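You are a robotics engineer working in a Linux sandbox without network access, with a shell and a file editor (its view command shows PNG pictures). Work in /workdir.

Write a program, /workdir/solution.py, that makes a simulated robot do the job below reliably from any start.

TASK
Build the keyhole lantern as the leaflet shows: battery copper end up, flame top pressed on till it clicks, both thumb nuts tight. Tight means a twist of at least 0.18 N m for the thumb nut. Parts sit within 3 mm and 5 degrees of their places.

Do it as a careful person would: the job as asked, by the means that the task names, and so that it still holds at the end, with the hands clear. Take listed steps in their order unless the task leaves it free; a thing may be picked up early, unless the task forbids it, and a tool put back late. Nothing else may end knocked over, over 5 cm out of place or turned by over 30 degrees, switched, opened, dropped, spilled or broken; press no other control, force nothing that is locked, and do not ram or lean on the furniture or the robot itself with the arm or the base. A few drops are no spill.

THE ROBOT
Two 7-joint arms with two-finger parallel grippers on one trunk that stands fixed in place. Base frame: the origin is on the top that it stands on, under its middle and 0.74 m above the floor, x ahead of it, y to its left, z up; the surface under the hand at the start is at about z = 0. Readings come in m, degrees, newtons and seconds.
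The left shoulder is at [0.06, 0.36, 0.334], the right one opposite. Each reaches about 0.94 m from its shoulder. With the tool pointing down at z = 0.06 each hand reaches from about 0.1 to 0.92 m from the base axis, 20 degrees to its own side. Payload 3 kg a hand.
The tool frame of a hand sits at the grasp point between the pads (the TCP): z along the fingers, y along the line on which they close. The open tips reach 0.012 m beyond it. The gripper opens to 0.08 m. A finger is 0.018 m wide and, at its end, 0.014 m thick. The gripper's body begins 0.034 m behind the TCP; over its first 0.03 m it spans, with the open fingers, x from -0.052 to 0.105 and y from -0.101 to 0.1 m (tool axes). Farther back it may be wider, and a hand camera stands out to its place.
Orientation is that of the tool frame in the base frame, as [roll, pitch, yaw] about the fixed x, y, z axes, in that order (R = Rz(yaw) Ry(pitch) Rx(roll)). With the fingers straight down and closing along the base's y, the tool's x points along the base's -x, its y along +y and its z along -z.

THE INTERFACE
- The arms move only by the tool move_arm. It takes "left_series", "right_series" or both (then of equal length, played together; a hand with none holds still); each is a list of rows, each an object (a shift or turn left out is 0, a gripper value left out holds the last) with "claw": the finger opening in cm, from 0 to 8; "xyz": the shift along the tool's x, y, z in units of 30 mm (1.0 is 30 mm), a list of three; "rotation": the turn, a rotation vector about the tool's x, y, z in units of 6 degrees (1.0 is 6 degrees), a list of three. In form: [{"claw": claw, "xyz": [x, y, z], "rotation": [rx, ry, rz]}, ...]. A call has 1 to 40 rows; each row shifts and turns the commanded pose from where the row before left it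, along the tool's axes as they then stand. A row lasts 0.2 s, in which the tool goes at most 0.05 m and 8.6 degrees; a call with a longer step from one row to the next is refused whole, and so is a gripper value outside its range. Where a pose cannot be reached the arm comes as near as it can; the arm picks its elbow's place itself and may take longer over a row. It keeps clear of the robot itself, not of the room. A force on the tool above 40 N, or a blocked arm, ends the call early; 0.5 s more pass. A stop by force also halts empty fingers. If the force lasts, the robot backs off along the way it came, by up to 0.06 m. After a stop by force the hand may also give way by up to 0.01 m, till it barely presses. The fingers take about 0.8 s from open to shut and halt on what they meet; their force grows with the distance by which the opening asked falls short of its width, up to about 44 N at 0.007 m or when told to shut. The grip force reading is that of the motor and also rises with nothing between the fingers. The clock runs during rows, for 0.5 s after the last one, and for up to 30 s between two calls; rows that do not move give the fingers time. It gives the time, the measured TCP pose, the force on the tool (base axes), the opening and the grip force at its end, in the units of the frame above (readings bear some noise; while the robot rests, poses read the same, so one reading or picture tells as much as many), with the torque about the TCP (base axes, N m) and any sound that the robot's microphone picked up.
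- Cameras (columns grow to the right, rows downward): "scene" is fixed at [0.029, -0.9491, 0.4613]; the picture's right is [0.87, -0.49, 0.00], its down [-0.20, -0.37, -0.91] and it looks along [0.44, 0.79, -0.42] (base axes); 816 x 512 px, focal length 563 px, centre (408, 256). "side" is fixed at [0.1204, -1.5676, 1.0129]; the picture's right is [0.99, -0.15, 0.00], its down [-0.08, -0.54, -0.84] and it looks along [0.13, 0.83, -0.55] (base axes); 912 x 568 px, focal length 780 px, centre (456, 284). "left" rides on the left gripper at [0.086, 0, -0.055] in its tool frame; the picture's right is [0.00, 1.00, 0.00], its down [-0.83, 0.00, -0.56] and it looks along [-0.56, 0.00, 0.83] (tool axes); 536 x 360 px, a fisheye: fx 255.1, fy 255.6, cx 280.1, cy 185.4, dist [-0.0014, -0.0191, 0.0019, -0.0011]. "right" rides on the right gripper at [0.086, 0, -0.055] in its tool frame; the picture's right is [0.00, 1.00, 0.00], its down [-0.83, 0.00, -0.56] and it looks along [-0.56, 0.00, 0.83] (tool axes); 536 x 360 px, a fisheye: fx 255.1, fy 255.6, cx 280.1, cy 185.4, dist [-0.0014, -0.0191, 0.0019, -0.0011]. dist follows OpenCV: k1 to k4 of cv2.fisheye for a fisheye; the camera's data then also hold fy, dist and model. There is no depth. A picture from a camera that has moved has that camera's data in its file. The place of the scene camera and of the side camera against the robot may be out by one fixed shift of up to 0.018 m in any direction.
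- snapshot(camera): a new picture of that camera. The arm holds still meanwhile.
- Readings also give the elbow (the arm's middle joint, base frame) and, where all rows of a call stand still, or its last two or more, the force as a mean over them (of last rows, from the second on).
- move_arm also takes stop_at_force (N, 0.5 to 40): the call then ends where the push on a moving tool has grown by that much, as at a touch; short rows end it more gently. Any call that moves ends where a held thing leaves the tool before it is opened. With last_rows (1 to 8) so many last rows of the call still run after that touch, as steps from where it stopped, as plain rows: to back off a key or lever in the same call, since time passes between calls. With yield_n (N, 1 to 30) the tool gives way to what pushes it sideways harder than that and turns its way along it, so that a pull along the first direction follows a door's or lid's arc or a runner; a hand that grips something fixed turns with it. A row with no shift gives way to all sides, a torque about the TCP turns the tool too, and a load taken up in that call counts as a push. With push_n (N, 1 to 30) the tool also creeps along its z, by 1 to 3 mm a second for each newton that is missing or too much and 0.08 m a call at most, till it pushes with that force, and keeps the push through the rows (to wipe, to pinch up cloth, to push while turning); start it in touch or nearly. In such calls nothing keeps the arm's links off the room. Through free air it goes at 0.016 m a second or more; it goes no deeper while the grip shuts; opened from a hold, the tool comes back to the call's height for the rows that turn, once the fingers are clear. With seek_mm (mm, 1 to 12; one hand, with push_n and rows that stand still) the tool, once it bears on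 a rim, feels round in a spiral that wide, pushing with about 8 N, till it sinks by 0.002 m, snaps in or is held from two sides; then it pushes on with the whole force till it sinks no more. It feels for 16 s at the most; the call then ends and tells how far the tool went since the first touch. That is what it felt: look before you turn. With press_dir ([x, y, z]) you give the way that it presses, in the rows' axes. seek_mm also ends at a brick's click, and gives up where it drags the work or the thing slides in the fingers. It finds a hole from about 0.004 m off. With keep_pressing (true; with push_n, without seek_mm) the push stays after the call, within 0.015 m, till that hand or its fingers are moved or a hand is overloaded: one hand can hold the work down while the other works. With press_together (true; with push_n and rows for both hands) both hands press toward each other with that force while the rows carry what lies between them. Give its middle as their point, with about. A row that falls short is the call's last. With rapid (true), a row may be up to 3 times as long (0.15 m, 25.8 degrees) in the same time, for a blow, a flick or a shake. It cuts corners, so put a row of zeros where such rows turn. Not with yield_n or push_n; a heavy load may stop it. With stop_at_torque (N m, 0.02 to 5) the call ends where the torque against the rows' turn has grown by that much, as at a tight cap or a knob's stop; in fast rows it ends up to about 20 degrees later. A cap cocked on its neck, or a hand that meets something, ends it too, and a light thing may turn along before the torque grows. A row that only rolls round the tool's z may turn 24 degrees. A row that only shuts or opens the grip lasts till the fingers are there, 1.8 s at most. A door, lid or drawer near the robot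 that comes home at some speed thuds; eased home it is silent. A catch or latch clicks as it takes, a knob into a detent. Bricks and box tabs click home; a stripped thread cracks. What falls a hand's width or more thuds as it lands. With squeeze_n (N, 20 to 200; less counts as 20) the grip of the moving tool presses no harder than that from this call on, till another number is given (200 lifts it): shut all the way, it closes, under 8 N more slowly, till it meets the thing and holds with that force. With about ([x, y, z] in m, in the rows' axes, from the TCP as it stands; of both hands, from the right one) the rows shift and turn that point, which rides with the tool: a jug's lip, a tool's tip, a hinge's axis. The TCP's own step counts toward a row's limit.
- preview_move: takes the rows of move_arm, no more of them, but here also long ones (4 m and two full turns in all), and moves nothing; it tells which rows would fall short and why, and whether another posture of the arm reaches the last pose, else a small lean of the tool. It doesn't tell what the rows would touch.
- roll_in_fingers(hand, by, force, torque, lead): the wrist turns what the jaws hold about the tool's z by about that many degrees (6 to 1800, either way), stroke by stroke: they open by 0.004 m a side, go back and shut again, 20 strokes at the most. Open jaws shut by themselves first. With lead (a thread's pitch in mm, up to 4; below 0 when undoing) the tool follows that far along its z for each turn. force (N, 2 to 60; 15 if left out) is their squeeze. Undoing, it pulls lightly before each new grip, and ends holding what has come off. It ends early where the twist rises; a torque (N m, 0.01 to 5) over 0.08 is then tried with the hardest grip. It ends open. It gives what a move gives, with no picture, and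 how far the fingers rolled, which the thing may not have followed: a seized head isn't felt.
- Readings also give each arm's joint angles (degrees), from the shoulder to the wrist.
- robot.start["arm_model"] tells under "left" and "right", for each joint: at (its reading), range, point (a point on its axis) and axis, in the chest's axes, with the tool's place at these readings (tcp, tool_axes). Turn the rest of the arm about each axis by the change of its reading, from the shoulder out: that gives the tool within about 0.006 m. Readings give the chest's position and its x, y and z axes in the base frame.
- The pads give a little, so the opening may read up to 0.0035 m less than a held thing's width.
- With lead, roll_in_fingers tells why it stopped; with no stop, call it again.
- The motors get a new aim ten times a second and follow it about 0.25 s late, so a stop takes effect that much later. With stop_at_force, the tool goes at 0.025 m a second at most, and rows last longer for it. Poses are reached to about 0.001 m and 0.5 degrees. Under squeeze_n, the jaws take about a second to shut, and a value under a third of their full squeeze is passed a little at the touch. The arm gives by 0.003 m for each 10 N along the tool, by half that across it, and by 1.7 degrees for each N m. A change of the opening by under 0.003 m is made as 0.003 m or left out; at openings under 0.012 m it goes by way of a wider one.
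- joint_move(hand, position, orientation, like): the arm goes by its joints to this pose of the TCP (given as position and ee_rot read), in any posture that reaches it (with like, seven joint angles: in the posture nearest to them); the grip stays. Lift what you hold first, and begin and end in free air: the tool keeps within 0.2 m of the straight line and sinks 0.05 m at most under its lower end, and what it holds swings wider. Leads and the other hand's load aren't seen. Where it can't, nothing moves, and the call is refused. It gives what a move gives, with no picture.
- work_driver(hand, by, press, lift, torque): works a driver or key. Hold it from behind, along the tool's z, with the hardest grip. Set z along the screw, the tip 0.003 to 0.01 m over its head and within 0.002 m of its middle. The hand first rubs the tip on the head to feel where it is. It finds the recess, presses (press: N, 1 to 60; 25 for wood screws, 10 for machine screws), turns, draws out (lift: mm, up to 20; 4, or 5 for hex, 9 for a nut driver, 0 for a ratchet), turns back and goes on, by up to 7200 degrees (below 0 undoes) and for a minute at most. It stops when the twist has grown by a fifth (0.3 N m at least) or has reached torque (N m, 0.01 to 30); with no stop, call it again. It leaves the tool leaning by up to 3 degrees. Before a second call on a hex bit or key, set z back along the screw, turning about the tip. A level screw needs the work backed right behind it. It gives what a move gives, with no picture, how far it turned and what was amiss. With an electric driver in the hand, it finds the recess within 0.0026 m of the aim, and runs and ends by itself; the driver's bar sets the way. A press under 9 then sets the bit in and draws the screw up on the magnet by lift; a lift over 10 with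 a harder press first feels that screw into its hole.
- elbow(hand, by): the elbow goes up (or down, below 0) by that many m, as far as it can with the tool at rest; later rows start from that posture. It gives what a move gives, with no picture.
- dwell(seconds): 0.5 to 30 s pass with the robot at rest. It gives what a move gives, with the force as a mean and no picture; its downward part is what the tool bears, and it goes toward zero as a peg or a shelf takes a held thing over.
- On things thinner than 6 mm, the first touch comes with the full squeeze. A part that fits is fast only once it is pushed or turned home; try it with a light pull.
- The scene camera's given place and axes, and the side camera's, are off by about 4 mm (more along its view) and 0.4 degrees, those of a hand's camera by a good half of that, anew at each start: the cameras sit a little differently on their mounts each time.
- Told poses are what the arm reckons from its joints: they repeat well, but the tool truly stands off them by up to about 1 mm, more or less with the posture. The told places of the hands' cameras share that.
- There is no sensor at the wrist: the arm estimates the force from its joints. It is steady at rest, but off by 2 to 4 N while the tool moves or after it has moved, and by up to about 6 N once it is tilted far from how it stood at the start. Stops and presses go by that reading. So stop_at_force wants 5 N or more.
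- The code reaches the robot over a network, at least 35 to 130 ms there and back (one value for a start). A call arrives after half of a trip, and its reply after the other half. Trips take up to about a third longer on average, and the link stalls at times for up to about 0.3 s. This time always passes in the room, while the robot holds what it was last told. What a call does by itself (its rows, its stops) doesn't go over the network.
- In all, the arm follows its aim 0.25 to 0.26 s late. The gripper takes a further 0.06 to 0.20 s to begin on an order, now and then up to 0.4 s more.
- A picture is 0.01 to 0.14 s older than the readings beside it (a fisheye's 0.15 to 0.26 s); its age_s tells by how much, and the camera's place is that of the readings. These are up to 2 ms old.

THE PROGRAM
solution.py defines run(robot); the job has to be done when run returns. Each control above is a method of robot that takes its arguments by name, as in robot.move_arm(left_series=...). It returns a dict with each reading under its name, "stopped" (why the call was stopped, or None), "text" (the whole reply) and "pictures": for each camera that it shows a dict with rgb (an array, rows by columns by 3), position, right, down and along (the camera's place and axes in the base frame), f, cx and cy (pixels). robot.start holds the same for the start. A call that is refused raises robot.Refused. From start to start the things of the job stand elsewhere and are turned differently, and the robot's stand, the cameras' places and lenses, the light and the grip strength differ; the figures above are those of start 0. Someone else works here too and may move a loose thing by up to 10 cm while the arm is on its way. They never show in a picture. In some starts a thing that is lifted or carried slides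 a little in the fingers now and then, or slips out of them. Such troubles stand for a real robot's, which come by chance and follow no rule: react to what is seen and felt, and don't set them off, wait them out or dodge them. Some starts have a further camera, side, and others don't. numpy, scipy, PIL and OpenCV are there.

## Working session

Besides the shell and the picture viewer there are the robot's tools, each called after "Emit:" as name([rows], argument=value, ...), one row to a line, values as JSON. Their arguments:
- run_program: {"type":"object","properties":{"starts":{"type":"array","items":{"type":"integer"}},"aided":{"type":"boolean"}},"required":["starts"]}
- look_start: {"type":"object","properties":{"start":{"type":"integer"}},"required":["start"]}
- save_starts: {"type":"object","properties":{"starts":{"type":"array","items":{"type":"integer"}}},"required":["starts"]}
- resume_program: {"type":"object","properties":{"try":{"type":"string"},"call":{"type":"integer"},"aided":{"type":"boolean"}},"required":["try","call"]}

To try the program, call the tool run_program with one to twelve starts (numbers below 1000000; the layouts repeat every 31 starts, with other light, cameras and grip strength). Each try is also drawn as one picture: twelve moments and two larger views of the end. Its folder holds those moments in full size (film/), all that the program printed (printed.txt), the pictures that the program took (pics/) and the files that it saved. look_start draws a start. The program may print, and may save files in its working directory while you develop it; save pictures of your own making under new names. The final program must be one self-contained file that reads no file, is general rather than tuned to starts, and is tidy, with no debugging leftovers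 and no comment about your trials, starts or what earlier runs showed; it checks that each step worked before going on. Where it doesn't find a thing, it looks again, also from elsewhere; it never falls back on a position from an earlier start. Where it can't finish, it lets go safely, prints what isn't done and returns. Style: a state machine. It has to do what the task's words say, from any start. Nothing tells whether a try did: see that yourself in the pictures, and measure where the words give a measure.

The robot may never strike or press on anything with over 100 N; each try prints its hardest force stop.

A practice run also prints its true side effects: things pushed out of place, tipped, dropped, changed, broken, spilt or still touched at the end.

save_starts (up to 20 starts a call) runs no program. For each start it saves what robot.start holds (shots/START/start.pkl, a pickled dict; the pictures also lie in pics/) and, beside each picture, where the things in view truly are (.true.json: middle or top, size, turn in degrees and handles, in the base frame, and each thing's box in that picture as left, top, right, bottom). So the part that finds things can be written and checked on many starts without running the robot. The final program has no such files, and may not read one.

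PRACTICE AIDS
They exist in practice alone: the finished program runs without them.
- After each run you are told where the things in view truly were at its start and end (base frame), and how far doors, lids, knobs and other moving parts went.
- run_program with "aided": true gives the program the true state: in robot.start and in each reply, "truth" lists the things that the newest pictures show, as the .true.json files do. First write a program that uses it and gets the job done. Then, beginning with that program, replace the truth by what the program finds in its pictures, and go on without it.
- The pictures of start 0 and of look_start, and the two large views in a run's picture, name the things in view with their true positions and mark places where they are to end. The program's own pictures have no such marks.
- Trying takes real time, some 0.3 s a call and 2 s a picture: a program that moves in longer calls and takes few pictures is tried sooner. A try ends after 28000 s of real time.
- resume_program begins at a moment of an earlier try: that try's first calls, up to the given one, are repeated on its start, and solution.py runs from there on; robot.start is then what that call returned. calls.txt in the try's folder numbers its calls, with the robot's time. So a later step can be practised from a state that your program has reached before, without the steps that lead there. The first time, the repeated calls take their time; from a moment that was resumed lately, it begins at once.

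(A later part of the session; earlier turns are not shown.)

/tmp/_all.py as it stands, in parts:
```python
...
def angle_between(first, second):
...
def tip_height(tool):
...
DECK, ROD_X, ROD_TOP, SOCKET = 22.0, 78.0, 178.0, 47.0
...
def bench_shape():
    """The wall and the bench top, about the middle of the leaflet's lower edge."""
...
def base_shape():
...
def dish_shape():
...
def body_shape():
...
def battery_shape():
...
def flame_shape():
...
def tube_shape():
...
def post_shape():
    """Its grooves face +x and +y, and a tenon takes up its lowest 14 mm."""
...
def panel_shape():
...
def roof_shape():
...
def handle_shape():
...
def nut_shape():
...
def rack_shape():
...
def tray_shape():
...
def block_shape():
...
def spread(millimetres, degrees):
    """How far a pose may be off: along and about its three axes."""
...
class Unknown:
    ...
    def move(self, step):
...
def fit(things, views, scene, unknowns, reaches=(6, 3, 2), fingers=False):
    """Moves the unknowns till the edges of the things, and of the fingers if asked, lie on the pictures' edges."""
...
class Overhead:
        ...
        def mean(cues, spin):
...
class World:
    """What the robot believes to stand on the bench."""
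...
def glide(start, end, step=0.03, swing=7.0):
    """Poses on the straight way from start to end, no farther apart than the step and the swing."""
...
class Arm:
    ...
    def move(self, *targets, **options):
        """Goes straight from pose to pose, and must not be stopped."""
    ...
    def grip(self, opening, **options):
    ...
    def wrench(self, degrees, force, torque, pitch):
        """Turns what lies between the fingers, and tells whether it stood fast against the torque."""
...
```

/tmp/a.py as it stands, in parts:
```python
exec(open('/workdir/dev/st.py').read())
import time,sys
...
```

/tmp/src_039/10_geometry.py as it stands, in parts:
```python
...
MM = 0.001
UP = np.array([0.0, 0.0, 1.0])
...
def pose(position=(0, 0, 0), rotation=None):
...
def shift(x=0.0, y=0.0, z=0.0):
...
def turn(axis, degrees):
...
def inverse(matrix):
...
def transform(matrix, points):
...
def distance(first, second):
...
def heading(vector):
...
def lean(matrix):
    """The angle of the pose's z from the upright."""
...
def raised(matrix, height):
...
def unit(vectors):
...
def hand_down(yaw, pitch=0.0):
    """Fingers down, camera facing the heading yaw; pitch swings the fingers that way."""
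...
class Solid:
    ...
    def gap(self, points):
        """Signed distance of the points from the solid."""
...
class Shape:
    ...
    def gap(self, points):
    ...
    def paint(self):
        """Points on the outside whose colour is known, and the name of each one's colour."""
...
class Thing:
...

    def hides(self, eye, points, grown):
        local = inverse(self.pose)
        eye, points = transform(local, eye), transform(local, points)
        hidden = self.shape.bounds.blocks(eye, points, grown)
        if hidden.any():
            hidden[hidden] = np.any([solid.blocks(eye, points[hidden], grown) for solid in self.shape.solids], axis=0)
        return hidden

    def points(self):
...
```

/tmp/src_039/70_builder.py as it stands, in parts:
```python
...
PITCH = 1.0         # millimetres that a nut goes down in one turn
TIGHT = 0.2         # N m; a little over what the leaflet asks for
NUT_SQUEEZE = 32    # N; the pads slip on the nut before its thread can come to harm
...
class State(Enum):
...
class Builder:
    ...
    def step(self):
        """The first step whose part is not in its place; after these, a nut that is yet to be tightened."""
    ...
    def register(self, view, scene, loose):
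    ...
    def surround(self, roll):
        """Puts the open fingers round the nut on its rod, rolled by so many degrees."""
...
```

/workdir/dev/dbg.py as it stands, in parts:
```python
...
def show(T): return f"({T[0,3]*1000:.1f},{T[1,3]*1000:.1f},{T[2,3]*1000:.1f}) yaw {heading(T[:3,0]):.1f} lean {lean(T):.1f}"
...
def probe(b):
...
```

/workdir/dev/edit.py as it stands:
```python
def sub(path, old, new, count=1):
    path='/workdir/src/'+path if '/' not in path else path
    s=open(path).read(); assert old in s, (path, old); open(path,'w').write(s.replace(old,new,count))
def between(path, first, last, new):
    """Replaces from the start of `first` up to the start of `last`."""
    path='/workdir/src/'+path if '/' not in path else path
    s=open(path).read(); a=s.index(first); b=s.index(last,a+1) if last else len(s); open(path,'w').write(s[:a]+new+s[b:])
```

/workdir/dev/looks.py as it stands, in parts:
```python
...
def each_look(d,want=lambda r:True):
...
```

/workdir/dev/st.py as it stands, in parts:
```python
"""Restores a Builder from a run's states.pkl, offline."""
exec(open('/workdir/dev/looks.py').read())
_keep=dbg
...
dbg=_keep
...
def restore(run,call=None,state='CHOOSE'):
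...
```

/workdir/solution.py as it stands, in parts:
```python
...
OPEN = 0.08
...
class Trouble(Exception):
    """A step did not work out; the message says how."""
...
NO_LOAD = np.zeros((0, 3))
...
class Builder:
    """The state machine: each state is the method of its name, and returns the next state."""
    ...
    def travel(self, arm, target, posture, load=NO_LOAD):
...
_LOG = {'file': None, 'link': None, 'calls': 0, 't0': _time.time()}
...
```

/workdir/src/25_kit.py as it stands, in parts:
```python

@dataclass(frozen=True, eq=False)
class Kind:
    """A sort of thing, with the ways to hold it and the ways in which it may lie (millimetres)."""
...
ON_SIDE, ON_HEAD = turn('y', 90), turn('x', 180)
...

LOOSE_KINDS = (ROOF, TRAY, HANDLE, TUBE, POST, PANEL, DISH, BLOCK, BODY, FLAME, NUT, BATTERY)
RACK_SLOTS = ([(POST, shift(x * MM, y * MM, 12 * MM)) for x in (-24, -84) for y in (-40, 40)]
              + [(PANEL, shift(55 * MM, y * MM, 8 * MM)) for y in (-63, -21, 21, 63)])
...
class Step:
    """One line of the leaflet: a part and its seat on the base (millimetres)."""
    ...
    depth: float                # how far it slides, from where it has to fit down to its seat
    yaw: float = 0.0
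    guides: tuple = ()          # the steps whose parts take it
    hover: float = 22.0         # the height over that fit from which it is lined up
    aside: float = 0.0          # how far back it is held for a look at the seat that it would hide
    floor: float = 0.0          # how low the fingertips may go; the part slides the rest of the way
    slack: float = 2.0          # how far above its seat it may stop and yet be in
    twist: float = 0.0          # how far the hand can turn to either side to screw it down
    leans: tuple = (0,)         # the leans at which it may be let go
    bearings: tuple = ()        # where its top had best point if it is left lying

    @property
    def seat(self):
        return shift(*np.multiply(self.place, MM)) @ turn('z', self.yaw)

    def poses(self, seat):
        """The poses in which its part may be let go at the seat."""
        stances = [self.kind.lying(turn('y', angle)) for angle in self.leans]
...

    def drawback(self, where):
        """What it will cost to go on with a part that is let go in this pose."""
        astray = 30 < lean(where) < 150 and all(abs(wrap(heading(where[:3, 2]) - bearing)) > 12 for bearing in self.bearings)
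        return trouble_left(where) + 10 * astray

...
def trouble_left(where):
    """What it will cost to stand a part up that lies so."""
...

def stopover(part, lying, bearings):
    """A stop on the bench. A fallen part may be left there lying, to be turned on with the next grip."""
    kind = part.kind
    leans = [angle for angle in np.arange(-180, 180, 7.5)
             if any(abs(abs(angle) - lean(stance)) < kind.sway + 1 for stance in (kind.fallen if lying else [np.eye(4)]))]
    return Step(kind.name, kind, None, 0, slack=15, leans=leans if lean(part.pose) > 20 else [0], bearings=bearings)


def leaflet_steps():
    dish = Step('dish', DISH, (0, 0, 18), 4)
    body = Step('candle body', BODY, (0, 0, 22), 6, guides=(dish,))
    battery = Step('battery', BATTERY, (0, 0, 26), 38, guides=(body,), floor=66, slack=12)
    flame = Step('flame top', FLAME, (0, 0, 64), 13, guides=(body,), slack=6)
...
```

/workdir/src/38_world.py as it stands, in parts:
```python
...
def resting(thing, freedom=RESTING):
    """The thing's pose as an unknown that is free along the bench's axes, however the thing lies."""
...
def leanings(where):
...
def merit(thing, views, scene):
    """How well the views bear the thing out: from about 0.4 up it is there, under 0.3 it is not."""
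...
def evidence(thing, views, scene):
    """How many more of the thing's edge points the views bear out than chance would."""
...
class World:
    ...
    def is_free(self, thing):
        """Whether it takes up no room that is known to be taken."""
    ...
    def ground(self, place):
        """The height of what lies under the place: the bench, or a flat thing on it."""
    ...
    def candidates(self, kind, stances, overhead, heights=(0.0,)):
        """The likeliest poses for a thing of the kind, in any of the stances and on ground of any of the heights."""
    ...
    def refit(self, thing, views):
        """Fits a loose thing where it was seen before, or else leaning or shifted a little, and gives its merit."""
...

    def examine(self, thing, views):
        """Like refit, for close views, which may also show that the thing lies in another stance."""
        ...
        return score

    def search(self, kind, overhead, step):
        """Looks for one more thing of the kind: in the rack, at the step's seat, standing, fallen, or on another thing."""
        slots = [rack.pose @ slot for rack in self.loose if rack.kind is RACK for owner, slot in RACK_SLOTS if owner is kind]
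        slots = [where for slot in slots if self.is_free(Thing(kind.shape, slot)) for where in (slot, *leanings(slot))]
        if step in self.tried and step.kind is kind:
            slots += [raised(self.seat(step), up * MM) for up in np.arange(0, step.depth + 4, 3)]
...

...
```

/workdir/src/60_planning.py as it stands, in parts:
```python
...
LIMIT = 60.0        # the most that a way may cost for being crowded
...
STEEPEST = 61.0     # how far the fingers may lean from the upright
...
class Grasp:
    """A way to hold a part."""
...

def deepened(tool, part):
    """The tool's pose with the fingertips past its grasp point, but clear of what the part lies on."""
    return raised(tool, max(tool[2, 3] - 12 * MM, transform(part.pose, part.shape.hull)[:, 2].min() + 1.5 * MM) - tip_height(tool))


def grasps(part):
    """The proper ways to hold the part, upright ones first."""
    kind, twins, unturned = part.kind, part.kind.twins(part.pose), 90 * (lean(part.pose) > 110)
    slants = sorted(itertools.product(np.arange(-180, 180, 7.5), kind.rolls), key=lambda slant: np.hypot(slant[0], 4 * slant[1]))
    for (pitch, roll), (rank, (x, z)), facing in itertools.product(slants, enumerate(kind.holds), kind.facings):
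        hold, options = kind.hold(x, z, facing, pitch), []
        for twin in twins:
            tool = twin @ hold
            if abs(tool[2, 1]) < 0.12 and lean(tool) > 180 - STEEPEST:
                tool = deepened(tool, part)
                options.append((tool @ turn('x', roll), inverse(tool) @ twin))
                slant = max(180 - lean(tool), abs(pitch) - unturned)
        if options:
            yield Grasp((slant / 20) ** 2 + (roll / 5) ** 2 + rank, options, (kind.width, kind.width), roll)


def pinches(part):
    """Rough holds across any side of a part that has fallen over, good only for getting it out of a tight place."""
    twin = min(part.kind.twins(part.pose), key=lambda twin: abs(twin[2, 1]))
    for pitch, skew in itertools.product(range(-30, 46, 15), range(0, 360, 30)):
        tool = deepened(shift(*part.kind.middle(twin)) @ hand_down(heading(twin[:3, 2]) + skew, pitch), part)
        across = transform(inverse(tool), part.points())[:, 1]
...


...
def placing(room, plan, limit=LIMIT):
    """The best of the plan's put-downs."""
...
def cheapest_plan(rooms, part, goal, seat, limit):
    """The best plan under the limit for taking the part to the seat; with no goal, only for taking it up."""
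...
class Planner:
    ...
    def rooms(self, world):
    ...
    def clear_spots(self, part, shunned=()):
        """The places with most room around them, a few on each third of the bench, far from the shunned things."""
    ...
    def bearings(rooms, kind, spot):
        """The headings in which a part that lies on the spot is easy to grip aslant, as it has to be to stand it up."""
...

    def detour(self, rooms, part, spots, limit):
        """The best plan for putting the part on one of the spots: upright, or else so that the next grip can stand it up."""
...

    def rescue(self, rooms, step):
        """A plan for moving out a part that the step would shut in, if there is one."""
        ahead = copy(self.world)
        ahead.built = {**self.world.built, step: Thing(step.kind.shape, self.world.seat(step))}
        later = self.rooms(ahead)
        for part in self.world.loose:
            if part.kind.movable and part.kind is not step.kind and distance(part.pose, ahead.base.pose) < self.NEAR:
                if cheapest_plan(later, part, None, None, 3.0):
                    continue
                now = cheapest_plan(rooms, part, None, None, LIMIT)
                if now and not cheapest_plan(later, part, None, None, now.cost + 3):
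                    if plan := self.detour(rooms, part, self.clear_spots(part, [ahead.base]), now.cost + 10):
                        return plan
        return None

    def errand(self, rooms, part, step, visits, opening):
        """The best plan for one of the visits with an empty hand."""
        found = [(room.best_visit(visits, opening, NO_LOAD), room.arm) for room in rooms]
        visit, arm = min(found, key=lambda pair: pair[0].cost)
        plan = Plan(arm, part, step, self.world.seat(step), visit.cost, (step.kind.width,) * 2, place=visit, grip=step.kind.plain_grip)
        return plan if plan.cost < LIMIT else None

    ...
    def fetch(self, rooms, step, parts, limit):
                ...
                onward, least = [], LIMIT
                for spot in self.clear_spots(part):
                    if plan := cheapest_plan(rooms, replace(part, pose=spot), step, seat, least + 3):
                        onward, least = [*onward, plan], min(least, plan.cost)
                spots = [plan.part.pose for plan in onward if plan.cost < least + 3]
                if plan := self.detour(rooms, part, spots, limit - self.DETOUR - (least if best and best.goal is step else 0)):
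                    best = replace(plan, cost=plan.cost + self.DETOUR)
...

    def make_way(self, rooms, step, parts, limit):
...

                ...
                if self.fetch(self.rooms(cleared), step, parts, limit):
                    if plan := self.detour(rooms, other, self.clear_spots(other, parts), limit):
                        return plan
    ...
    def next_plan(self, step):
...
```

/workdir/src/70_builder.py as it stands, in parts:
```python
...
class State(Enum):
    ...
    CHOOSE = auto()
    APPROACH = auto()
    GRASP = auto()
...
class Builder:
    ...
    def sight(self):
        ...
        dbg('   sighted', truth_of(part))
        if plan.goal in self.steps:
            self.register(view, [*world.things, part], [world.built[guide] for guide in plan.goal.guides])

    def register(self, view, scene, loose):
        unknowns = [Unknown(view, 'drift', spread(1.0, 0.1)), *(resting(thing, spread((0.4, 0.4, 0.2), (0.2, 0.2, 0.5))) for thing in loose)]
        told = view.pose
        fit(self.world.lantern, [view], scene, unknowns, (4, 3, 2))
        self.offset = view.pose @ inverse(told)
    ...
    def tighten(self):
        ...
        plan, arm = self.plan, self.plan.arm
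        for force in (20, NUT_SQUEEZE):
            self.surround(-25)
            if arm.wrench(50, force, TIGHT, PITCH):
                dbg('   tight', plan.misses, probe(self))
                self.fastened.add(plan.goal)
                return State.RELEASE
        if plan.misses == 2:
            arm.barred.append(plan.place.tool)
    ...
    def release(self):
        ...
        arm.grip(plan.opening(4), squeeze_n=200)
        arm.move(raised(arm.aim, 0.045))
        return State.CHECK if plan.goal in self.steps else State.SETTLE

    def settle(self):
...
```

```bash
cd /workdir && grep -n "\.holds\|\.hold(\|\.width\b\|\.facings\|\.rolls\|\.fallen\|tumbles\|\.stands\|ON_SIDE\|ON_HEAD\|\.leans\|movable" src/*.py | cut -c1-170; cat src/40_arms.py | sed -n 95,223p; sed -n 1,30p src/10_geometry.py
```

```text
src/25_kit.py:26:        return inverse(self.hold(*self.holds[0]))
src/25_kit.py:34:        return [np.eye(4)] * self.stands + list(self.fallen)
src/25_kit.py:37:    def movable(self):
src/25_kit.py:39:        return self.stands and bool(self.holds)
src/25_kit.py:42:    def tumbles(self):
src/25_kit.py:43:        return self.stands and bool(self.fallen)
src/25_kit.py:59:ON_SIDE, ON_HEAD = turn('y', 90), turn('x', 180)
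src/25_kit.py:65:DISH = Kind('dish', dish_shape(), symmetry=0, width=59, holds=((0, 17.5),), fallen=(ON_SIDE, ON_HEAD), sway=15)
src/25_kit.py:66:BODY = Kind('candle body', body_shape(), symmetry=0, width=36, holds=((0, 32), (0, 38), (0, 21)), fallen=(ON_SIDE, ON_HEAD), sway=15)
src/25_kit.py:67:BATTERY = Kind('battery', battery_shape(), symmetry=0, width=14, holds=((0, 46), (0, 52), (0, 36)), fallen=(ON_SIDE,))
src/25_kit.py:68:FLAME = Kind('flame top', flame_shape(), symmetry=0, width=36, holds=((0, 16),), fallen=(ON_SIDE, turn('y', 130)), sway=15)
src/25_kit.py:69:TUBE = Kind('amber tube', tube_shape(), symmetry=0, width=51, holds=((0, 84), (0, 92)), fallen=(ON_SIDE,))
src/25_kit.py:71:            fallen=tuple(ON_SIDE @ turn('z', yaw) for yaw in (0, 90, 180, 270)))
src/25_kit.py:76:           fallen=(ON_SIDE, ON_HEAD, turn('y', 54)), sway=15)
src/25_kit.py:106:        stances = [self.kind.lying(turn('y', angle)) for angle in self.leans]
src/25_kit.py:128:             if any(abs(abs(angle) - lean(stance)) < kind.sway + 1 for stance in (kind.fallen if lying else [np.eye(4)]))]
src/38_world.py:125:        while kind.tumbles and np.linalg.norm((kind.middle(thing.pose) - place)[:2]) > 3 * MM:
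src/38_world.py:142:        stages = ((slots, self.CERTAIN), (self.candidates(kind, [np.eye(4)] * kind.stands, overhead), self.CERTAIN),
src/38_world.py:143:                  (self.candidates(kind, kind.fallen, overhead), self.PLAIN),
src/38_world.py:144:                  (self.candidates(kind, kind.stances, overhead, self.tops.values() if kind.holds else ()), 0))
src/38_world.py:152:        if kind.tumbles and (score < self.PLAIN or lean(best.pose) > 10):
src/60_planning.py:195:    slants = sorted(itertools.product(np.arange(-180, 180, 7.5), kind.rolls), key=lambda slant: np.hypot(slant[0], 4 * slant[1]))
src/60_planning.py:196:    for (pitch, roll), (rank, (x, z)), facing in itertools.product(slants, enumerate(kind.holds), kind.facings):
src/60_planning.py:197:        hold, options = kind.hold(x, z, facing, pitch), []
src/60_planning.py:205:            yield Grasp((slant / 20) ** 2 + (roll / 5) ** 2 + rank, options, (kind.width, kind.width), roll)
src/60_planning.py:230:    steepest = 32 if goal.depth and goal.kind.stands else STEEPEST
src/60_planning.py:245:        load, straight = transform(grip, part.shape.hull), max(0.06, tool[2, 3] + 0.03 - part.pose[2, 3] * part.kind.stands)
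src/60_planning.py:252:    best, rough = None, part.kind.tumbles and 20 < lean(part.pose) < 160 and (not goal or 0 not in goal.leans)
src/60_planning.py:299:        yaws, hold = np.arange(0, 360, 22.5), kind.lying(ON_SIDE) @ kind.hold(*kind.holds[0], pitch=45)
src/60_planning.py:311:            if pick.cost + lying * trouble_left(ON_SIDE) < limit:
src/60_planning.py:323:            if part.kind.movable and part.kind is not step.kind and distance(part.pose, ahead.base.pose) < self.NEAR:
src/60_planning.py:336:        plan = Plan(arm, part, step, self.world.seat(step), visit.cost, (step.kind.width,) * 2, place=visit, grip=step.kind.plain_grip)
src/60_planning.py:355:            if part.kind.movable and cheapest_plan(rooms, part, None, None, limit - self.DETOUR):
src/60_planning.py:373:            if other.kind.movable and 0 < remoteness(other) < self.NEAR:
src/60_planning.py:384:            return self.errand(rooms, self.world.built[step], step, visits, (step.kind.width + 8) * MM)
src/70_builder.py:489:                plan.goal = Step(kind.name, kind, None, 0, slack=15) if kind.stands else Step(kind.name, kind, None, 16)
def glide(start, end, step=0.03, swing=7.0):
    """Poses on the straight way from start to end, no farther apart than the step and the swing."""
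    spin = rotation_vector(inverse(start) @ end)
    count = int(np.ceil(max(distance(start, end) / step, np.degrees(np.linalg.norm(spin)) / swing, 1)))
    return [shift(*share * (end - start)[:3, 3]) @ nudged(start, np.concatenate([np.zeros(3), share * spin]))
            for share in np.arange(1, count + 1) / count]


class Link:
    """The line to the robot, and its latest readings."""

    def __init__(self, robot):
        self.robot = robot
        self.readings = robot.start
        self.sounds = ''

    def call(self, control, **arguments):
        try:
            reply = getattr(self.robot, control)(**arguments)
        except self.robot.Refused as refusal:
            raise Refusal(f'{control} was refused: {refusal}') from None
        self.readings = {**self.readings, **reply}
        self.sounds += str(reply.get('heard') or '')
        return reply


class Arm:
    """One arm with its hand and camera. Its aim is the pose last commanded, which the rows build on."""

    def __init__(self, link, side):
        self.link, self.side = link, side
        start = link.readings
        chest = pose(start['chest position'], np.array(start['chest axes'], float).T)
        self.chain = Chain(start['arm_model'][side], chest)
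        self.camera = Camera()
        self.aim = self.tool
        self.outward = np.sign(self.chain.shoulder[1])
        self.berth = shift(0.15, 0.78 * self.outward, 0.38) @ hand_down(30 * self.outward)
        self.berth_posture = self.chain.postures(self.berth[None])[0][0]
        self.barred = []
        self.lens_places = []

    def is_barred(self, tool):
        """Whether the pose is much like one that the arm has failed to get to."""
        return any(distance(tool, other) < 0.02 and angle_between(tool, other) < 14 for other in self.barred)

    def reading(self, name):
        return np.array(self.link.readings[f'{self.side}_{name}'], float)

    @property
    def tool(self):
        return pose(self.reading('position'), Rotation.from_euler('xyz', self.reading('ee_rot'), degrees=True).as_matrix())

    @property
    def joints(self):
        return self.reading('joint angles')

    @property
    def opening(self):
        return float(self.reading('width'))

    def rows(self, poses):
        twists = [twist_between(before, after) for before, after in zip([self.aim, *poses], poses)]
        return [{'xyz': (twist[:3] / 0.03).tolist(), 'rotation': (np.degrees(twist[3:]) / 6).tolist()} for twist in twists]

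    def play(self, poses, opening=None, **options):
        """Runs through the poses and returns the last reply; a stop ends the run."""
        for first in range(0, len(poses), 40):
            batch = poses[first:first + 40]
            rows = self.rows(batch)
            if opening is not None:
                rows[0]['claw'] = min(opening, OPEN) * 100
            reply = self.link.call('move_arm', **{f'{self.side}_series': rows}, **options)
            self.aim = batch[-1]
            if reply['stopped'] or distance(self.aim, self.tool) > 4 * MM or angle_between(self.aim, self.tool) > 2:
                self.aim = self.tool
                break
        return reply

    def way(self, targets):
        return [between for pair in zip([self.aim, *targets], targets) for between in glide(*pair)]

    def move(self, *targets, **options):
        """Goes straight from pose to pose, and must not be stopped."""
        if stopped := self.play(self.way(targets), **options)['stopped']:
            raise Trouble(stopped)

    def feel(self, target, force=10, pace=5 * MM):
        """Feels its way straight to the target, and tells whether it met something."""
        reply = self.play(glide(self.aim, target, pace), stop_at_force=force)
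        if 'leant' in reply['text']:
            self.barred.append(target)
            raise Trouble(f'the {self.side} arm touched something')
        return bool(reply['stopped'])

    def can_play(self, targets):
        """Whether the robot says that it can go straight from pose to pose."""
        poses = self.way(targets)
        sparse = poses[::-1][::int(np.ceil(len(poses) / 40))][::-1]
        return 'fall short' not in self.link.call('preview_move', **{f'{self.side}_series': self.rows(sparse)})['text']

    def swing(self, target, like):
        """Goes to the pose by the joints, in the posture nearest to the given one."""
        reply = self.link.call('joint_move', hand=self.side, position=target[:3, 3].tolist(), like=like.tolist(),
                               orientation=Rotation.from_matrix(target[:3, :3]).as_euler('xyz', degrees=True).tolist())
        self.aim = target if distance(target, self.tool) < 4 * MM else self.tool
        if reply['stopped']:
            raise Trouble(reply['stopped'])

    def grip(self, opening, **options):
        return self.play([self.aim], opening, **options)

    def roll(self, degrees, opening, **options):
        """Sets the fingers, and then turns the hand about them."""
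        angles = np.linspace(0, degrees, 2 + int(abs(degrees) / 21))
        if stopped := self.play([self.aim @ turn('z', angle) for angle in angles], opening, **options)['stopped']:
            raise Trouble(stopped)

    def wrench(self, degrees, force, torque, pitch):
        """Turns what lies between the fingers, and tells whether it stood fast against the torque."""
        reply = self.link.call('roll_in_fingers', hand=self.side, by=degrees, force=force, torque=torque, lead=pitch)
        self.aim = self.tool
        return 'torque asked' in (reply['stopped'] or '')

    def look(self):
        self.link.call('dwell', seconds=0.5)
        picture = self.link.call('snapshot', camera=self.side)['pictures'][self.side]
        self.lens_places.append(inverse(self.tool) @ told_pose(picture))
        return View(picture, self.camera, told_pose(picture) @ inverse(mean_pose(self.lens_places)), self.opening)
"""Builds the keyhole lantern with two arms, guided by the hand cameras and by touch.

Lengths are in metres, angles in degrees, and poses are 4 x 4 matrices in the base frame.
"""
import itertools
from collections import Counter
from copy import copy
from dataclasses import dataclass, field, replace
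from enum import Enum, auto
from functools import cache, cached_property, reduce

import cv2
import numpy as np
from scipy import ndimage
from scipy.spatial import cKDTree
from scipy.spatial.transform import Rotation

MM = 0.001
UP = np.array([0.0, 0.0, 1.0])


# ---------------------------------------------------------------- poses

def pose(position=(0, 0, 0), rotation=None):
    matrix = np.eye(4)
    matrix[:3, 3] = position
    if rotation is not None:
        matrix[:3, :3] = rotation
    return matrix
```

```bash
cd /workdir && cat > /tmp/e.py <<'EOF'
exec(open('/workdir/dev/edit.py').read())
between('25_kit.py','@dataclass(frozen=True, eq=False)\nclass Kind','LOOSE_KINDS =','''@dataclass(frozen=True)
class Hold:
    """Where the fingers can take a part (millimetres)."""
    width: float                # between the pads
    heights: tuple              # of the grasp point on the part, the best first
    facings: tuple = (0,)       # headings of the hand on the part, apart from its symmetry
    rolls: tuple = (0,)         # sideways leans of the hand, which the part follows as the fingers close
    aside: float = 0.0          # how far the grasp point is from the part's middle
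    clearance: float = 1.5      # how far the fingertips stay above what the part lies on

    def tool(self, height, facing, pitch):
        """The tool's pose in the part's frame."""
        return shift(self.aside * MM, 0, height * MM) @ hand_down(facing, pitch)

    def plain(self, pitch=0):
        return self.tool(self.heights[0], self.facings[0], pitch)


@dataclass(frozen=True, eq=False)
class Kind:
    """A sort of thing, with the ways to hold it and the ways in which it may lie."""
    name: str
    shape: Shape
    holds: tuple = ()           # the first for when it is upright, the last for when it has fallen over
    symmetry: int = 0           # like looks in one turn about its upright; 0 if round
    count: int = 1
    leans: tuple = ()           # the leans at which it may lie when it has fallen over
    sway: float = 0.0           # how far off a stance it may be let go, and yet settle in it
    stands: bool = True         # whether it can be stood on the bench, or only in the rack
    top: float = 0.0            # millimetres up to its flat top, where a fallen part may come to lie

    @property
    def plain_grip(self):
        return inverse(self.holds[0].plain())

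    def twins(self, where):
        """The poses in which it looks and fits as in the given one."""
        return [where @ turn('z', yaw) for yaw in np.arange(0, 360, 360 / (self.symmetry or 48))]

    def tipped(self, leans):
        """The turns that tip it by each of the leans, onto each of its sides."""
        facings = sorted({facing % (360 / (self.symmetry or 1)) for hold in self.holds[-1:] for facing in hold.facings})
        return [turn('y', angle) @ turn('z', -facing) for angle in leans for facing in facings]

    @property
    def stances(self):
        return [np.eye(4)] * self.stands + self.tipped(self.leans)

    def middle(self, where):
        """The middle of what shows best of it."""
        heights = self.shape.paint[0][:, 2]
        return transform(where, UP * (heights.min() + heights.max()) / 2)

    def lying(self, stance):
        """The pose in which it touches the bench in that stance, with its middle over the origin."""
        return shift(*-self.middle(stance)[:2], -transform(stance, self.shape.skin)[:, 2].min()) @ stance

    def yaws(self, stance, step):
        """The headings at which it looks different in that stance."""
        return np.arange(0, 360 if 1 < lean(stance) < 179 else 360 / self.symmetry if self.symmetry else 1, step)


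BENCH = Kind('bench', bench_shape(), symmetry=1)
BASE = Kind('base', base_shape(), symmetry=2, top=DECK)
RACK = Kind('rack', rack_shape(), symmetry=2, top=25.6)
TRAY = Kind('tray', tray_shape(), symmetry=2, top=3)
BLOCK = Kind('block', block_shape(), symmetry=4)
DISH = Kind('dish', dish_shape(), (Hold(59, (17.5,)),), leans=(90, 180), sway=15)
BODY = Kind('candle body', body_shape(), (Hold(36, (32, 38, 21)),), leans=(90, 180), sway=15)
BATTERY = Kind('battery', battery_shape(), (Hold(14, (46, 52, 36)),), leans=(90,))
FLAME = Kind('flame top', flame_shape(), (Hold(36, (16,)),), leans=(90, 130), sway=15)
TUBE = Kind('amber tube', tube_shape(), (Hold(51, (84, 92)),), leans=(90,))
POST = Kind('post', post_shape(), (Hold(24, (130, 141), (0, 90, 180, 270)),), symmetry=1, count=4, leans=(90, 79, 101), stands=False)
PANEL = Kind('panel', panel_shape(), (Hold(8, (116,)), Hold(78.4, (110, 90), (90,))), symmetry=2, count=4, leans=(90, 79, 101),
             stands=False)
ROOF = Kind('roof', roof_shape(), (Hold(44, (26.5,), (90,)),), symmetry=2, top=12.4)
HANDLE = Kind('handle', handle_shape(), (Hold(22, (48, 53), rolls=(0, -7, 7, -14, 14)), Hold(10, (25,), (90, 270), aside=35, clearance=7.5)),
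              symmetry=2, leans=(90,), sway=15)
NUT = Kind('thumb nut', nut_shape(), (Hold(26, (15,)),), count=2, leans=(90, 180, 54), sway=15)

''')
sub('25_kit.py','''    leans: tuple = (0,)         # the leans at which it may be let go
''','''    stances: tuple = ()         # the poses on the seat in which it may be let go, if it need not fit
''')
between('25_kit.py','        stances = [self.kind.lying(','    def drawback','''        return seat @ np.array(self.stances or self.kind.twins(np.eye(4)))

''')
between('25_kit.py','def stopover','def leaflet_steps','''def stopover(part, lying, bearings):
    """A stop on the bench or in the rack. A fallen part may be left lying, to be turned on with the next grip."""
    kind, sway = part.kind, part.kind.sway * part.fallen
    if not (lying or kind.stands):
        return Step(kind.name, kind, None, RACK_DEPTH, slack=6, stances=kind.tipped([0]) if kind is POST else ())
    leans = [angle for angle in np.arange(-180, 180, 7.5) if any(abs(abs(angle) - aim) < sway + 1 for aim in (kind.leans if lying else [0]))]
    stances = [turn('z', yaw) @ stance for stance in map(kind.lying, kind.tipped(leans)) for yaw in np.arange(0, 360, 7.5)]
    return Step(kind.name, kind, None, 0, slack=15, stances=stances, bearings=bearings)


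''')
sub('25_kit.py','RACK_SLOTS = ','RACK_DEPTH = 18\nRACK_SLOTS = ')
sub('10_geometry.py','''    def hides(self, eye, points, grown):
        local = inverse(self.pose)''','''    @property
    def fallen(self):
        return lean(self.pose) > 20

    @property
    def movable(self):
        """Whether it is a part, and not one that stands in the rack."""
        return bool(self.kind.holds) and (self.kind.stands or self.fallen)

    def hides(self, eye, points, grown):
        local = inverse(self.pose)''')
# world
between('38_world.py','    def examine(','    def search(','''    def rivals(self, thing):
        """The poses that the thing's may have been mistaken for."""
        kind, place = thing.kind, thing.kind.middle(thing.pose)
        if not thing.movable:
            return [thing.pose @ stance for stance in kind.tipped([0])[1:]]
        spot = shift(*place[:2], self.ground(place)) @ turn('z', heading(thing.pose[:3, 2]))
        return [spot @ turn('z', yaw) @ kind.lying(stance) for stance in kind.stances for yaw in kind.yaws(stance, 180 if kind.symmetry else 20)]

    def examine(self, thing, views):
        """Like refit, for close views, which may also show that the thing lies in another stance."""
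        score, before = self.refit(thing, views), raised(thing.pose, 1.0)
        scene = [other for other in self.things if other is not thing]
        end_on = abs(unit(views[-1].pose[:3, 3] - thing.kind.middle(thing.pose)) @ thing.pose[:3, 2]) > 0.9
        bar = (2 if end_on and thing.movable else 1.15) * evidence(thing, views, scene)
        while np.linalg.norm(thing.kind.middle(thing.pose) - thing.kind.middle(before)) > 3 * MM:
            before = thing.pose
            for other in [replace(thing, pose=where) for where in self.rivals(thing)]:
                fit([other], views, scene, [resting(other, spread((5, 5, 0.3), (0.05, 0.05, 10)))], (8, 4, 2))
                if evidence(other, views, scene) > bar and merit(other, views, scene) > self.SURE:
                    dbg('   stance', round(bar), round(evidence(other, views, scene)), show(other.pose))
                    thing.pose, bar, score = other.pose, evidence(other, views, scene), merit(other, views, scene)
        return score

    def free_slots(self, kind):
        slots = [rack.pose @ slot for rack in self.loose if rack.kind is RACK for owner, slot in RACK_SLOTS if owner is kind]
        return [slot for slot in slots if self.is_free(Thing(kind.shape, slot))]

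''')
between('38_world.py','''        slots = [rack.pose @ slot for rack in self.loose if rack.kind is RACK for owner, slot in RACK_SLOTS if owner is kind]
        slots = [where''','        if step in self.tried','''        slots = [where for slot in self.free_slots(kind) for where in (slot, *leanings(slot))]
''')
sub('38_world.py','self.candidates(kind, kind.fallen, overhead)','self.candidates(kind, kind.tipped(kind.leans), overhead)')
sub('38_world.py','if kind.tumbles and (score < self.PLAIN or lean(best.pose) > 10):','if kind.leans and (score < self.PLAIN and (kind.stands or not best) or best.fallen):')
# planning
sub('60_planning.py','def deepened(tool, part):','def deepened(tool, part, hold):')
sub('60_planning.py','[:, 2].min() + 1.5 * MM) - tip_height(tool))','[:, 2].min() + hold.clearance * MM) - tip_height(tool))')
between('60_planning.py','def grasps(part)','def pinches','''def grasps(part):
    """The proper ways to hold the part, upright ones first."""
    hold, twins, unturned = part.kind.holds[-1 if part.fallen else 0], part.kind.twins(part.pose), 90 * (lean(part.pose) > 110)
    slants = sorted(itertools.product(np.arange(-180, 180, 7.5), hold.rolls), key=lambda slant: np.hypot(slant[0], 4 * slant[1]))
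    for (pitch, roll), (rank, height), facing in itertools.product(slants, enumerate(hold.heights), hold.facings):
        reach, options = hold.tool(height, facing, pitch), []
        for twin in twins:
            tool = twin @ reach
            if abs(tool[2, 1]) < 0.12 and lean(tool) > 180 - STEEPEST:
                tool = deepened(tool, part, hold)
                options.append((tool @ turn('x', roll), inverse(tool) @ twin))
                slant = max(180 - lean(tool), abs(pitch) - unturned)
        if options:
            yield Grasp((slant / 20) ** 2 + (roll / 5) ** 2 + rank, options, (hold.width, hold.width), roll)


''')
sub('60_planning.py','skew, pitch), part)','skew, pitch), part, part.kind.holds[0])')
sub('60_planning.py','across any side of a part that','across any side of a round part that')
sub('60_planning.py','part.kind.tumbles and 20 < lean(part.pose) < 160 and (not goal or 0 not in goal.leans)','not part.kind.symmetry and 20 < lean(part.pose) < 160 and (not goal or goal.bearings)')
sub('60_planning.py','kind.lying(ON_SIDE) @ kind.hold(*kind.holds[0], pitch=45)','kind.lying(kind.tipped([90])[0]) @ kind.holds[-1].plain(pitch=45)')
between('60_planning.py','    def detour(','    def rescue','''    def stops(self, part, shunned=()):
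        """The places where the part can be stood."""
        return self.clear_spots(part, shunned) if part.kind.stands else self.world.free_slots(part.kind)

    def detour(self, rooms, part, stops, limit):
        """The best plan for standing the part on one of the stops, or else for laying it so that the next grip can."""
        best, pick = None, cheapest_plan(rooms, part, None, None, limit)
        for lying, spots in enumerate([stops, self.clear_spots(part) if part.fallen else []]):
            for spot in spots:
                if pick and pick.cost + lying * trouble_left(turn('y', 90)) < limit:
                    goal = stopover(part, lying, self.bearings(rooms, part.kind, spot) if lying else ())
                    if plan := cheapest_plan(rooms, part, goal, spot, limit):
                        best, limit = plan, plan.cost - 1.5
        return best

''')
between('60_planning.py','    def rescue(','    def errand','''    def rescue(self, rooms, step):
        """A plan for moving out a part that has fallen on the lantern or that the step would shut in, if there is one."""
        ahead = copy(self.world)
        ahead.built = {**self.world.built, step: Thing(step.kind.shape, self.world.seat(step))}
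        later = self.rooms(ahead)
        for part in self.world.loose:
            if not part.movable or distance(part.pose, ahead.base.pose) > self.NEAR:
                continue
            if self.world.is_over_base(part):
                limit = LIMIT + trouble_left(part.pose)
            elif part.kind is step.kind or cheapest_plan(later, part, None, None, 3.0):
                continue
            else:
                now = cheapest_plan(rooms, part, None, None, LIMIT)
                limit = now.cost + 10 if now and not cheapest_plan(later, part, None, None, now.cost + 3) else 0
            if limit and (plan := self.detour(rooms, part, self.stops(part, [ahead.base]), limit)):
                return plan
        return None

''')
sub('60_planning.py','(step.kind.width,) * 2, place=visit, grip=step.kind.plain_grip)','(step.kind.holds[0].width,) * 2,\n                    place=visit, grip=step.kind.plain_grip)')
sub('60_planning.py','(step.kind.width + 8)','(step.kind.holds[0].width + 8)')
sub('60_planning.py','if part.kind.movable and cheapest','if part.movable and cheapest')
sub('60_planning.py','for spot in self.clear_spots(part):\n                    if plan := cheapest_plan(rooms, replace','for spot in self.stops(part):\n                    if plan := cheapest_plan(rooms, replace')
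sub('60_planning.py','spots = [plan.part.pose for plan in onward if plan.cost < least + 3]','stops = [plan.part.pose for plan in onward if plan.cost < least + 3]')
sub('60_planning.py','self.detour(rooms, part, spots, limit - self.DETOUR','self.detour(rooms, part, stops, limit - self.DETOUR')
sub('60_planning.py','other.kind.movable','other.movable')
sub('60_planning.py','self.clear_spots(other, parts)','self.stops(other, parts)')
sub('38_world.py','''    @property
    def tops(self):''','''    def is_over_base(self, thing):
        return bool(np.any(np.all(np.abs(transform(inverse(self.base.pose), thing.points())[:, :2]) < (0.085, 0.06), axis=1)))

    @property
    def tops(self):''')
# builder
sub('70_builder.py','''        if plan.goal in self.steps:
            self.register(view, [*world.things, part], [world.built[guide] for guide in plan.goal.guides])
''','''        if plan.goal.depth:
            self.register(view, [*world.things, part], [world.built[guide] for guide in plan.goal.guides])
''')
sub('70_builder.py','fit(self.world.lantern, [view], scene, unknowns, (4, 3, 2))','fit(self.world.lantern if self.plan.goal in self.steps else self.world.loose, [view], scene, unknowns, (4, 3, 2))')
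sub('70_builder.py','''        arm.move(raised(arm.aim, 0.045))
        return State.CHECK if plan.goal in self.steps else State.SETTLE
''','''        if plan.goal in self.steps:
            arm.move(raised(arm.aim, 0.045))
            return State.CHECK
        arm.move(*glide(arm.aim, arm.aim @ shift(z=-0.03), 6 * MM), raised(arm.aim @ shift(z=-0.03), 0.02))
        return State.SETTLE
''')
sub('70_builder.py','''plan.goal = Step(kind.name, kind, None, 0, slack=15) if kind.stands else Step(kind.name, kind, None, 16)''',
'''racked = not replace(plan.part, pose=plan.origin).movable
                plan.goal = Step(kind.name, kind, None, RACK_DEPTH * racked, slack=6 if racked else 15)''')
sub('70_builder.py','''        for force in (20, NUT_SQUEEZE):
            self.surround(-25)
            if arm.wrench(50, force, TIGHT, PITCH):
                dbg('   tight', plan.misses, probe(self))
                self.fastened.add(plan.goal)
                return State.RELEASE
        if plan.misses == 2:''','''        self.surround(-25)
        if arm.wrench(50, NUT_SQUEEZE, TIGHT, PITCH):
            dbg('   tight', plan.misses, probe(self))
            self.fastened.add(plan.goal)
            return State.RELEASE
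        if plan.misses == 3:''')
EOF
python3 /tmp/e.py; sed -i 's/st=min(k.stances.*/p.part.pose=new if lean(new)<1 or not k.sway else shift(*k.middle(new)[:2])@turn("z",heading(new[:3,2]))@k.lying(k.tipped([min((0,*k.leans),key=lambda a:abs(a-lean(new)))])[0])/' /tmp/a.py
cat > /tmp/f.py <<'EOF'
exec(open('/workdir/dev/st.py').read())
import time,sys
rng=np.random.default_rng(int(sys.argv[2]))
for run,kind in eval(sys.argv[1]):
    call=next(int(l[1:].split()[0]) for l in open(f'runs/{run}/log.txt') if '] plan '+kind.name+(' 2' if kind.count>1 else '') in l)
    b=restore('runs/'+run,call); w=b.world; step=b.step
    part=next(t for t in w.loose if t.kind is kind); w.loose=[t for t in w.loose if t.kind is not kind]; p0=part.pose
    while True:
        part.pose=shift(*(p0[:2,3]+rng.normal(0,0.03 if kind.stands else 0.1,2)))@turn('z',heading(p0[:3,0])+rng.choice([90,270]) if kind.stands else rng.uniform(0,360))@kind.lying(kind.tipped([90])[rng.integers(len(kind.tipped([90])))])
        if min(t.gap(part.points()).min() for t in [*w.things,*w.walls])>0: break
    w.loose.append(part); print('==',run,step.name,kind.name,show(part.pose),round(heading(part.pose[:3,2])))
    for n in range(4):
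        t=time.time(); p=b.planner.next_plan(step)
        if not p: print('none',round(time.time()-t)); break
        pl=placing(b.planner.rooms(b.world)[b.arms.index(p.arm)],p); new=pl.tool@p.grip
        print(round(time.time()-t),'s',p.goal.name,p.arm.side,show(p.pick.tool),p.widths,round(p.cost,1),'->',show(pl.tool),round(lean(new)),flush=True)
        if p.goal is step: break
        k=p.part.kind; p.part.pose=new if lean(new)<1 or not k.sway else shift(*k.middle(new)[:2])@turn("z",heading(new[:3,2]))@k.lying(k.tipped([min((0,*k.leans),key=lambda a:abs(a-lean(new)))])[0])
EOF
timeout 550 python3 /tmp/f.py "(('037_start4',HANDLE),('037_start4',POST),('037_start4',PANEL))" 0 > /tmp/f0.txt 2>&1 & timeout 550 python3 /tmp/f.py "(('037_start10',PANEL),('037_start10',POST),('037_start10',HANDLE))" 1 > /tmp/f1.txt 2>&1; wait; cat /tmp/f0.txt /tmp/f1.txt
```

```text
== 037_start4 post 2 handle (481.7,91.8,11.0) yaw 88.2 lean 90.0 178
8 s post 2 left (404.7,454.7,142.0) yaw -94.3 lean 180.0 (24, 24) 0.6 -> (366.3,119.4,137.6) yaw 177.3 lean 179.9 0
== 037_start4 post 2 post (611.3,570.8,11.8) yaw 44.6 lean 90.0 -164
8 s post left (486.1,535.7,16.0) yaw 15.7 lean 157.5 (24, 24) 40.2 -> (560.5,607.0,16.0) yaw -67.5 lean 157.5 90
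8 s post left (560.5,607.0,16.3) yaw -67.5 lean 135.0 (24, 24) 13.7 -> (401.0,399.3,142.0) yaw 86.1 lean 135.0 0
3 s post 2 left (400.7,394.7,142.0) yaw 86.1 lean 180.0 (24, 24) 0.7 -> (366.3,119.4,137.6) yaw 177.3 lean 179.9 0
== 037_start4 panel 2 panel (551.0,478.4,3.7) yaw -59.8 lean 90.0 30
7 s panel left (628.8,523.8,14.6) yaw -149.8 lean 172.5 (78.4, 78.4) 60.3 -> (568.1,588.6,14.6) yaw -67.5 lean 172.5 90
3 s panel 2 left (560.5,607.1,16.3) yaw -67.5 lean 135.0 (78.4, 78.4) 22.5 -> (319.9,134.2,171.8) yaw 87.2 lean 135.0 0
== 037_start10 panel 2 panel (507.9,358.6,3.7) yaw -83.9 lean 90.0 6
none 5
== 037_start10 post 2 post (218.8,797.9,11.8) yaw -54.3 lean 90.0 -54
3 s post 2 left (294.6,692.3,16.3) yaw 125.7 lean 135.0 (24, 24) 6.9 -> (359.1,121.2,138.4) yaw 0.7 lean 135.0 0
== 037_start10 post 2 handle (440.3,57.8,11.0) yaw -65.4 lean 90.0 25
10 s post 2 left (444.6,396.1,142.0) yaw 96.1 lean 180.0 (24, 24) 0.6 -> (354.6,121.2,138.4) yaw 0.7 lean 180.0 0
```

```bash
cd /workdir && cat > /tmp/e.py <<'EOF'
exec(open('/workdir/dev/edit.py').read())
sub('60_planning.py','limit = LIMIT + trouble_left(part.pose)\n','limit = LIMIT\n')
sub('60_planning.py','self.stops(part, [ahead.base]), limit)','self.stops(part, [ahead.base]), limit + 2 * trouble_left(part.pose))')
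EOF
python3 /tmp/e.py; cat > /tmp/g.py <<'EOF'
exec(open('/workdir/dev/looks.py').read())
import sys,time
from collections import defaultdict
T=defaultdict(list); R=[]
for run in sys.argv[1:]:
  for r in each_look('runs/'+run,lambda r:r['state']=='APPROACH'):
    t=r['thing']; v=r['view']; w=World(); w.loose=[o for o in r['scene'].values() if o.kind not in (BENCH,BASE)]; w.base=next(o for o in r['scene'].values() if o.kind is BASE)
    p0=t.pose.copy(); t0=time.time(); s=w.examine(t,[v]); T[t.kind.name].append(time.time()-t0)
    if t.kind is POST:
        sc=[o for o in w.things if o is not t]; e=evidence(t,[v],sc); es=[]
        for where in w.rivals(t):
            o=replace(t,pose=where); fit([o],[v],sc,[resting(o,spread((5,5,0.3),(0.05,0.05,10)))],(8,4,2)); es.append(evidence(o,[v],sc)/e)
        R.append(round(max(es),2))
    if (angle_between(p0,t.pose) if t.kind.symmetry else lean(inverse(p0)@t.pose))>10: print('FLIP',run,r['call'],t.kind.name,show(p0),show(t.pose))
print({k:round(np.mean(x),1) for k,x in T.items()}); print(R)
EOF
python3 /tmp/g.py 037_start{2,4,6,10,12} > /tmp/f0.txt 2>&1 & python3 /tmp/g.py 037_start{14,15,16,17} 036_start5 > /tmp/f1.txt 2>&1; wait; cat /tmp/f0.txt /tmp/f1.txt
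```

```text
   leaning 0.01 0.01 (405.3,-272.9,0.2) yaw 30.01 lean 0.00
   leaning 0.01 0.01 (404.9,-269.8,0.1) yaw 30.01 lean 4.15
   leaning 0.52 0.52 (411.0,430.8,12.2) yaw -77.32 lean 0.01
   leaning 0.52 0.52 (411.2,430.7,12.6) yaw -77.34 lean 0.15
   leaning 0.54 0.54 (437.7,455.7,12.1) yaw -83.47 lean 0.01
   leaning 0.54 0.55 (438.0,455.2,12.3) yaw -83.68 lean 0.31
   leaning 0.53 0.53 (380.8,-440.4,-0.1) yaw 90.00 lean 0.12
   leaning 0.53 0.53 (381.0,-440.2,0.0) yaw 90.02 lean 0.77
{'dish': np.float64(0.8), 'candle body': np.float64(0.5), 'battery': np.float64(0.5), 'flame top': np.float64(1.0), 'handle': np.float64(0.2), 'amber tube': np.float64(0.7), 'post': np.float64(0.2), 'panel': np.float64(0.0), 'roof': np.float64(0.1), 'thumb nut': np.float64(0.8)}
[0.76, 0.73, 0.72, 0.79, 0.88, 0.87, 0.81, 0.88, 0.86, 0.81, 0.8, 0.87, 0.69, 0.76, 0.86, 0.85, 0.74, 0.87, 0.88, 0.89]
   leaning 0.44 0.44 (199.4,-346.0,0.2) yaw 7.50 lean 0.00
   leaning 0.44 0.5 (200.3,-346.6,0.0) yaw 7.57 lean 1.59
   leaning 0.48 0.49 (398.0,286.9,11.5) yaw -81.37 lean 0.01
   leaning 0.48 0.52 (397.8,285.9,11.2) yaw -81.21 lean 0.56
   leaning 0.54 0.52 (319.2,274.2,11.5) yaw -82.34 lean 0.02
   leaning 0.54 0.55 (318.3,275.3,11.5) yaw -81.35 lean 0.71
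   leaning 0.02 0.02 (182.8,-92.4,-0.2) yaw 165.00 lean 0.01
   leaning 0.02 0.02 (182.7,-92.9,-0.3) yaw 165.00 lean 1.97
   leaning 0.03 0.03 (250.3,-111.4,0.2) yaw -44.99 lean 0.01
   leaning 0.03 0.05 (247.2,-109.4,0.1) yaw -44.96 lean 5.76
   leaning 0.51 0.54 (509.5,319.3,12.1) yaw -103.43 lean 0.01
   leaning 0.51 0.53 (510.0,319.4,12.8) yaw -103.83 lean 0.41
   leaning 0.53 0.53 (434.6,296.8,11.8) yaw -96.00 lean 0.01
   leaning 0.53 0.54 (433.8,296.8,11.8) yaw -95.72 lean 0.33
   leaning 0.51 0.5 (441.5,356.4,12.3) yaw -97.05 lean 0.01
   leaning 0.51 0.51 (441.7,355.7,12.4) yaw -97.17 lean 0.32
{'dish': np.float64(0.6), 'candle body': np.float64(0.6), 'amber tube': np.float64(0.5), 'battery': np.float64(0.6), 'flame top': np.float64(1.0), 'handle': np.float64(0.2), 'post': np.float64(0.3), 'panel': np.float64(0.1), 'roof': np.float64(0.1), 'thumb nut': np.float64(0.9)}
[0.84, 0.77, 0.78, 0.88, 0.77, 0.83, 0.84, 0.89, 0.75, 0.74, 0.83, 0.86, 0.87, 0.86, 0.87, 0.86, 0.75, 0.81, 0.88, 0.81]
```

```bash
cd /workdir && cat > /tmp/e.py <<'EOF'
exec(open('/workdir/dev/edit.py').read())
sub('38_world.py','(2 if end_on and thing.movable else 1.15)','(1.03 if thing.kind.symmetry else 2 if end_on else 1.15)')
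EOF
python3 /tmp/e.py; cat >> dev/x_fall.py <<'EOF'

def in_carry(robot, names, name, nth, share):
    b = Builder(robot); b.steps[:] = [s for s in b.steps if s.kind.name in names]
    count = Counter(); travel = Builder.travel
    def dropping(self, arm, target, posture, load=NO_LOAD):
        if _LOG['state'] == 'CARRY' and len(load) and self.plan.part.kind.name == name:
            count[name] += 1
            if count[name] in nth:
                at = shift(*share * (target - arm.aim)[:3, 3]) @ arm.aim
                arm.move(at @ turn('x', 20 * (name == 'handle')))
                arm.grip(OPEN); raise Trouble('DROPPED ON PURPOSE')
        travel(self, arm, target, posture, load)
    Builder.travel = dropping
    b.run()
EOF
P="['post']"; Q="['post','panel']"
python3 dev/mk.py dev/x_fall.py "14: harness(robot,['thumb nut'],{'thumb nut':3},0)" "25: harness(robot,['thumb nut'],{'thumb nut':3},0)" \
 "4: in_carry(robot,$P,'post',[2],0.5)" "10: in_carry(robot,$P,'post',[3],0.3)" "19: in_carry(robot,$P,'post',[1],0.7)" "22: in_carry(robot,$P,'post',[4],0.15)" \
 "5: in_carry(robot,$Q,'panel',[2],0.5)" "11: in_carry(robot,$Q,'panel',[1],0.3)" "23: in_carry(robot,$Q,'panel',[4],0.15)" \
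 "9: in_carry(robot,['roof','handle'],'handle',[1],0.0)" "20: in_carry(robot,['handle'],'handle',[1],0.0)" "30: in_carry(robot,['handle'],'handle',[1],0.0)"; cat dev/mk.py; python3 -c "import ast;ast.parse(open('solution.py').read())"
```

```text
"""usage: mk.py harness.py 'START: expr' ... builds a solution that runs expr (with robot) at that start (<31)."""
import sys,pickle,subprocess
out=open(sys.argv[1]).read()+'\ndef run(robot):\n    here = np.array(robot.start["left_position"])\n'
for a in sys.argv[2:]:
    s,e=a.split(':',1); p=pickle.load(open(f'/workdir/shots/{int(s)}/start.pkl','rb'))['left_position']
    out+=f'    if np.abs(here - {list(map(float,p))}).max() < 0.002: return {e.strip()}\n'
open('/tmp/_h.py','w').write(out); subprocess.run(['bash','/workdir/build.sh','/tmp/_h.py'])
```

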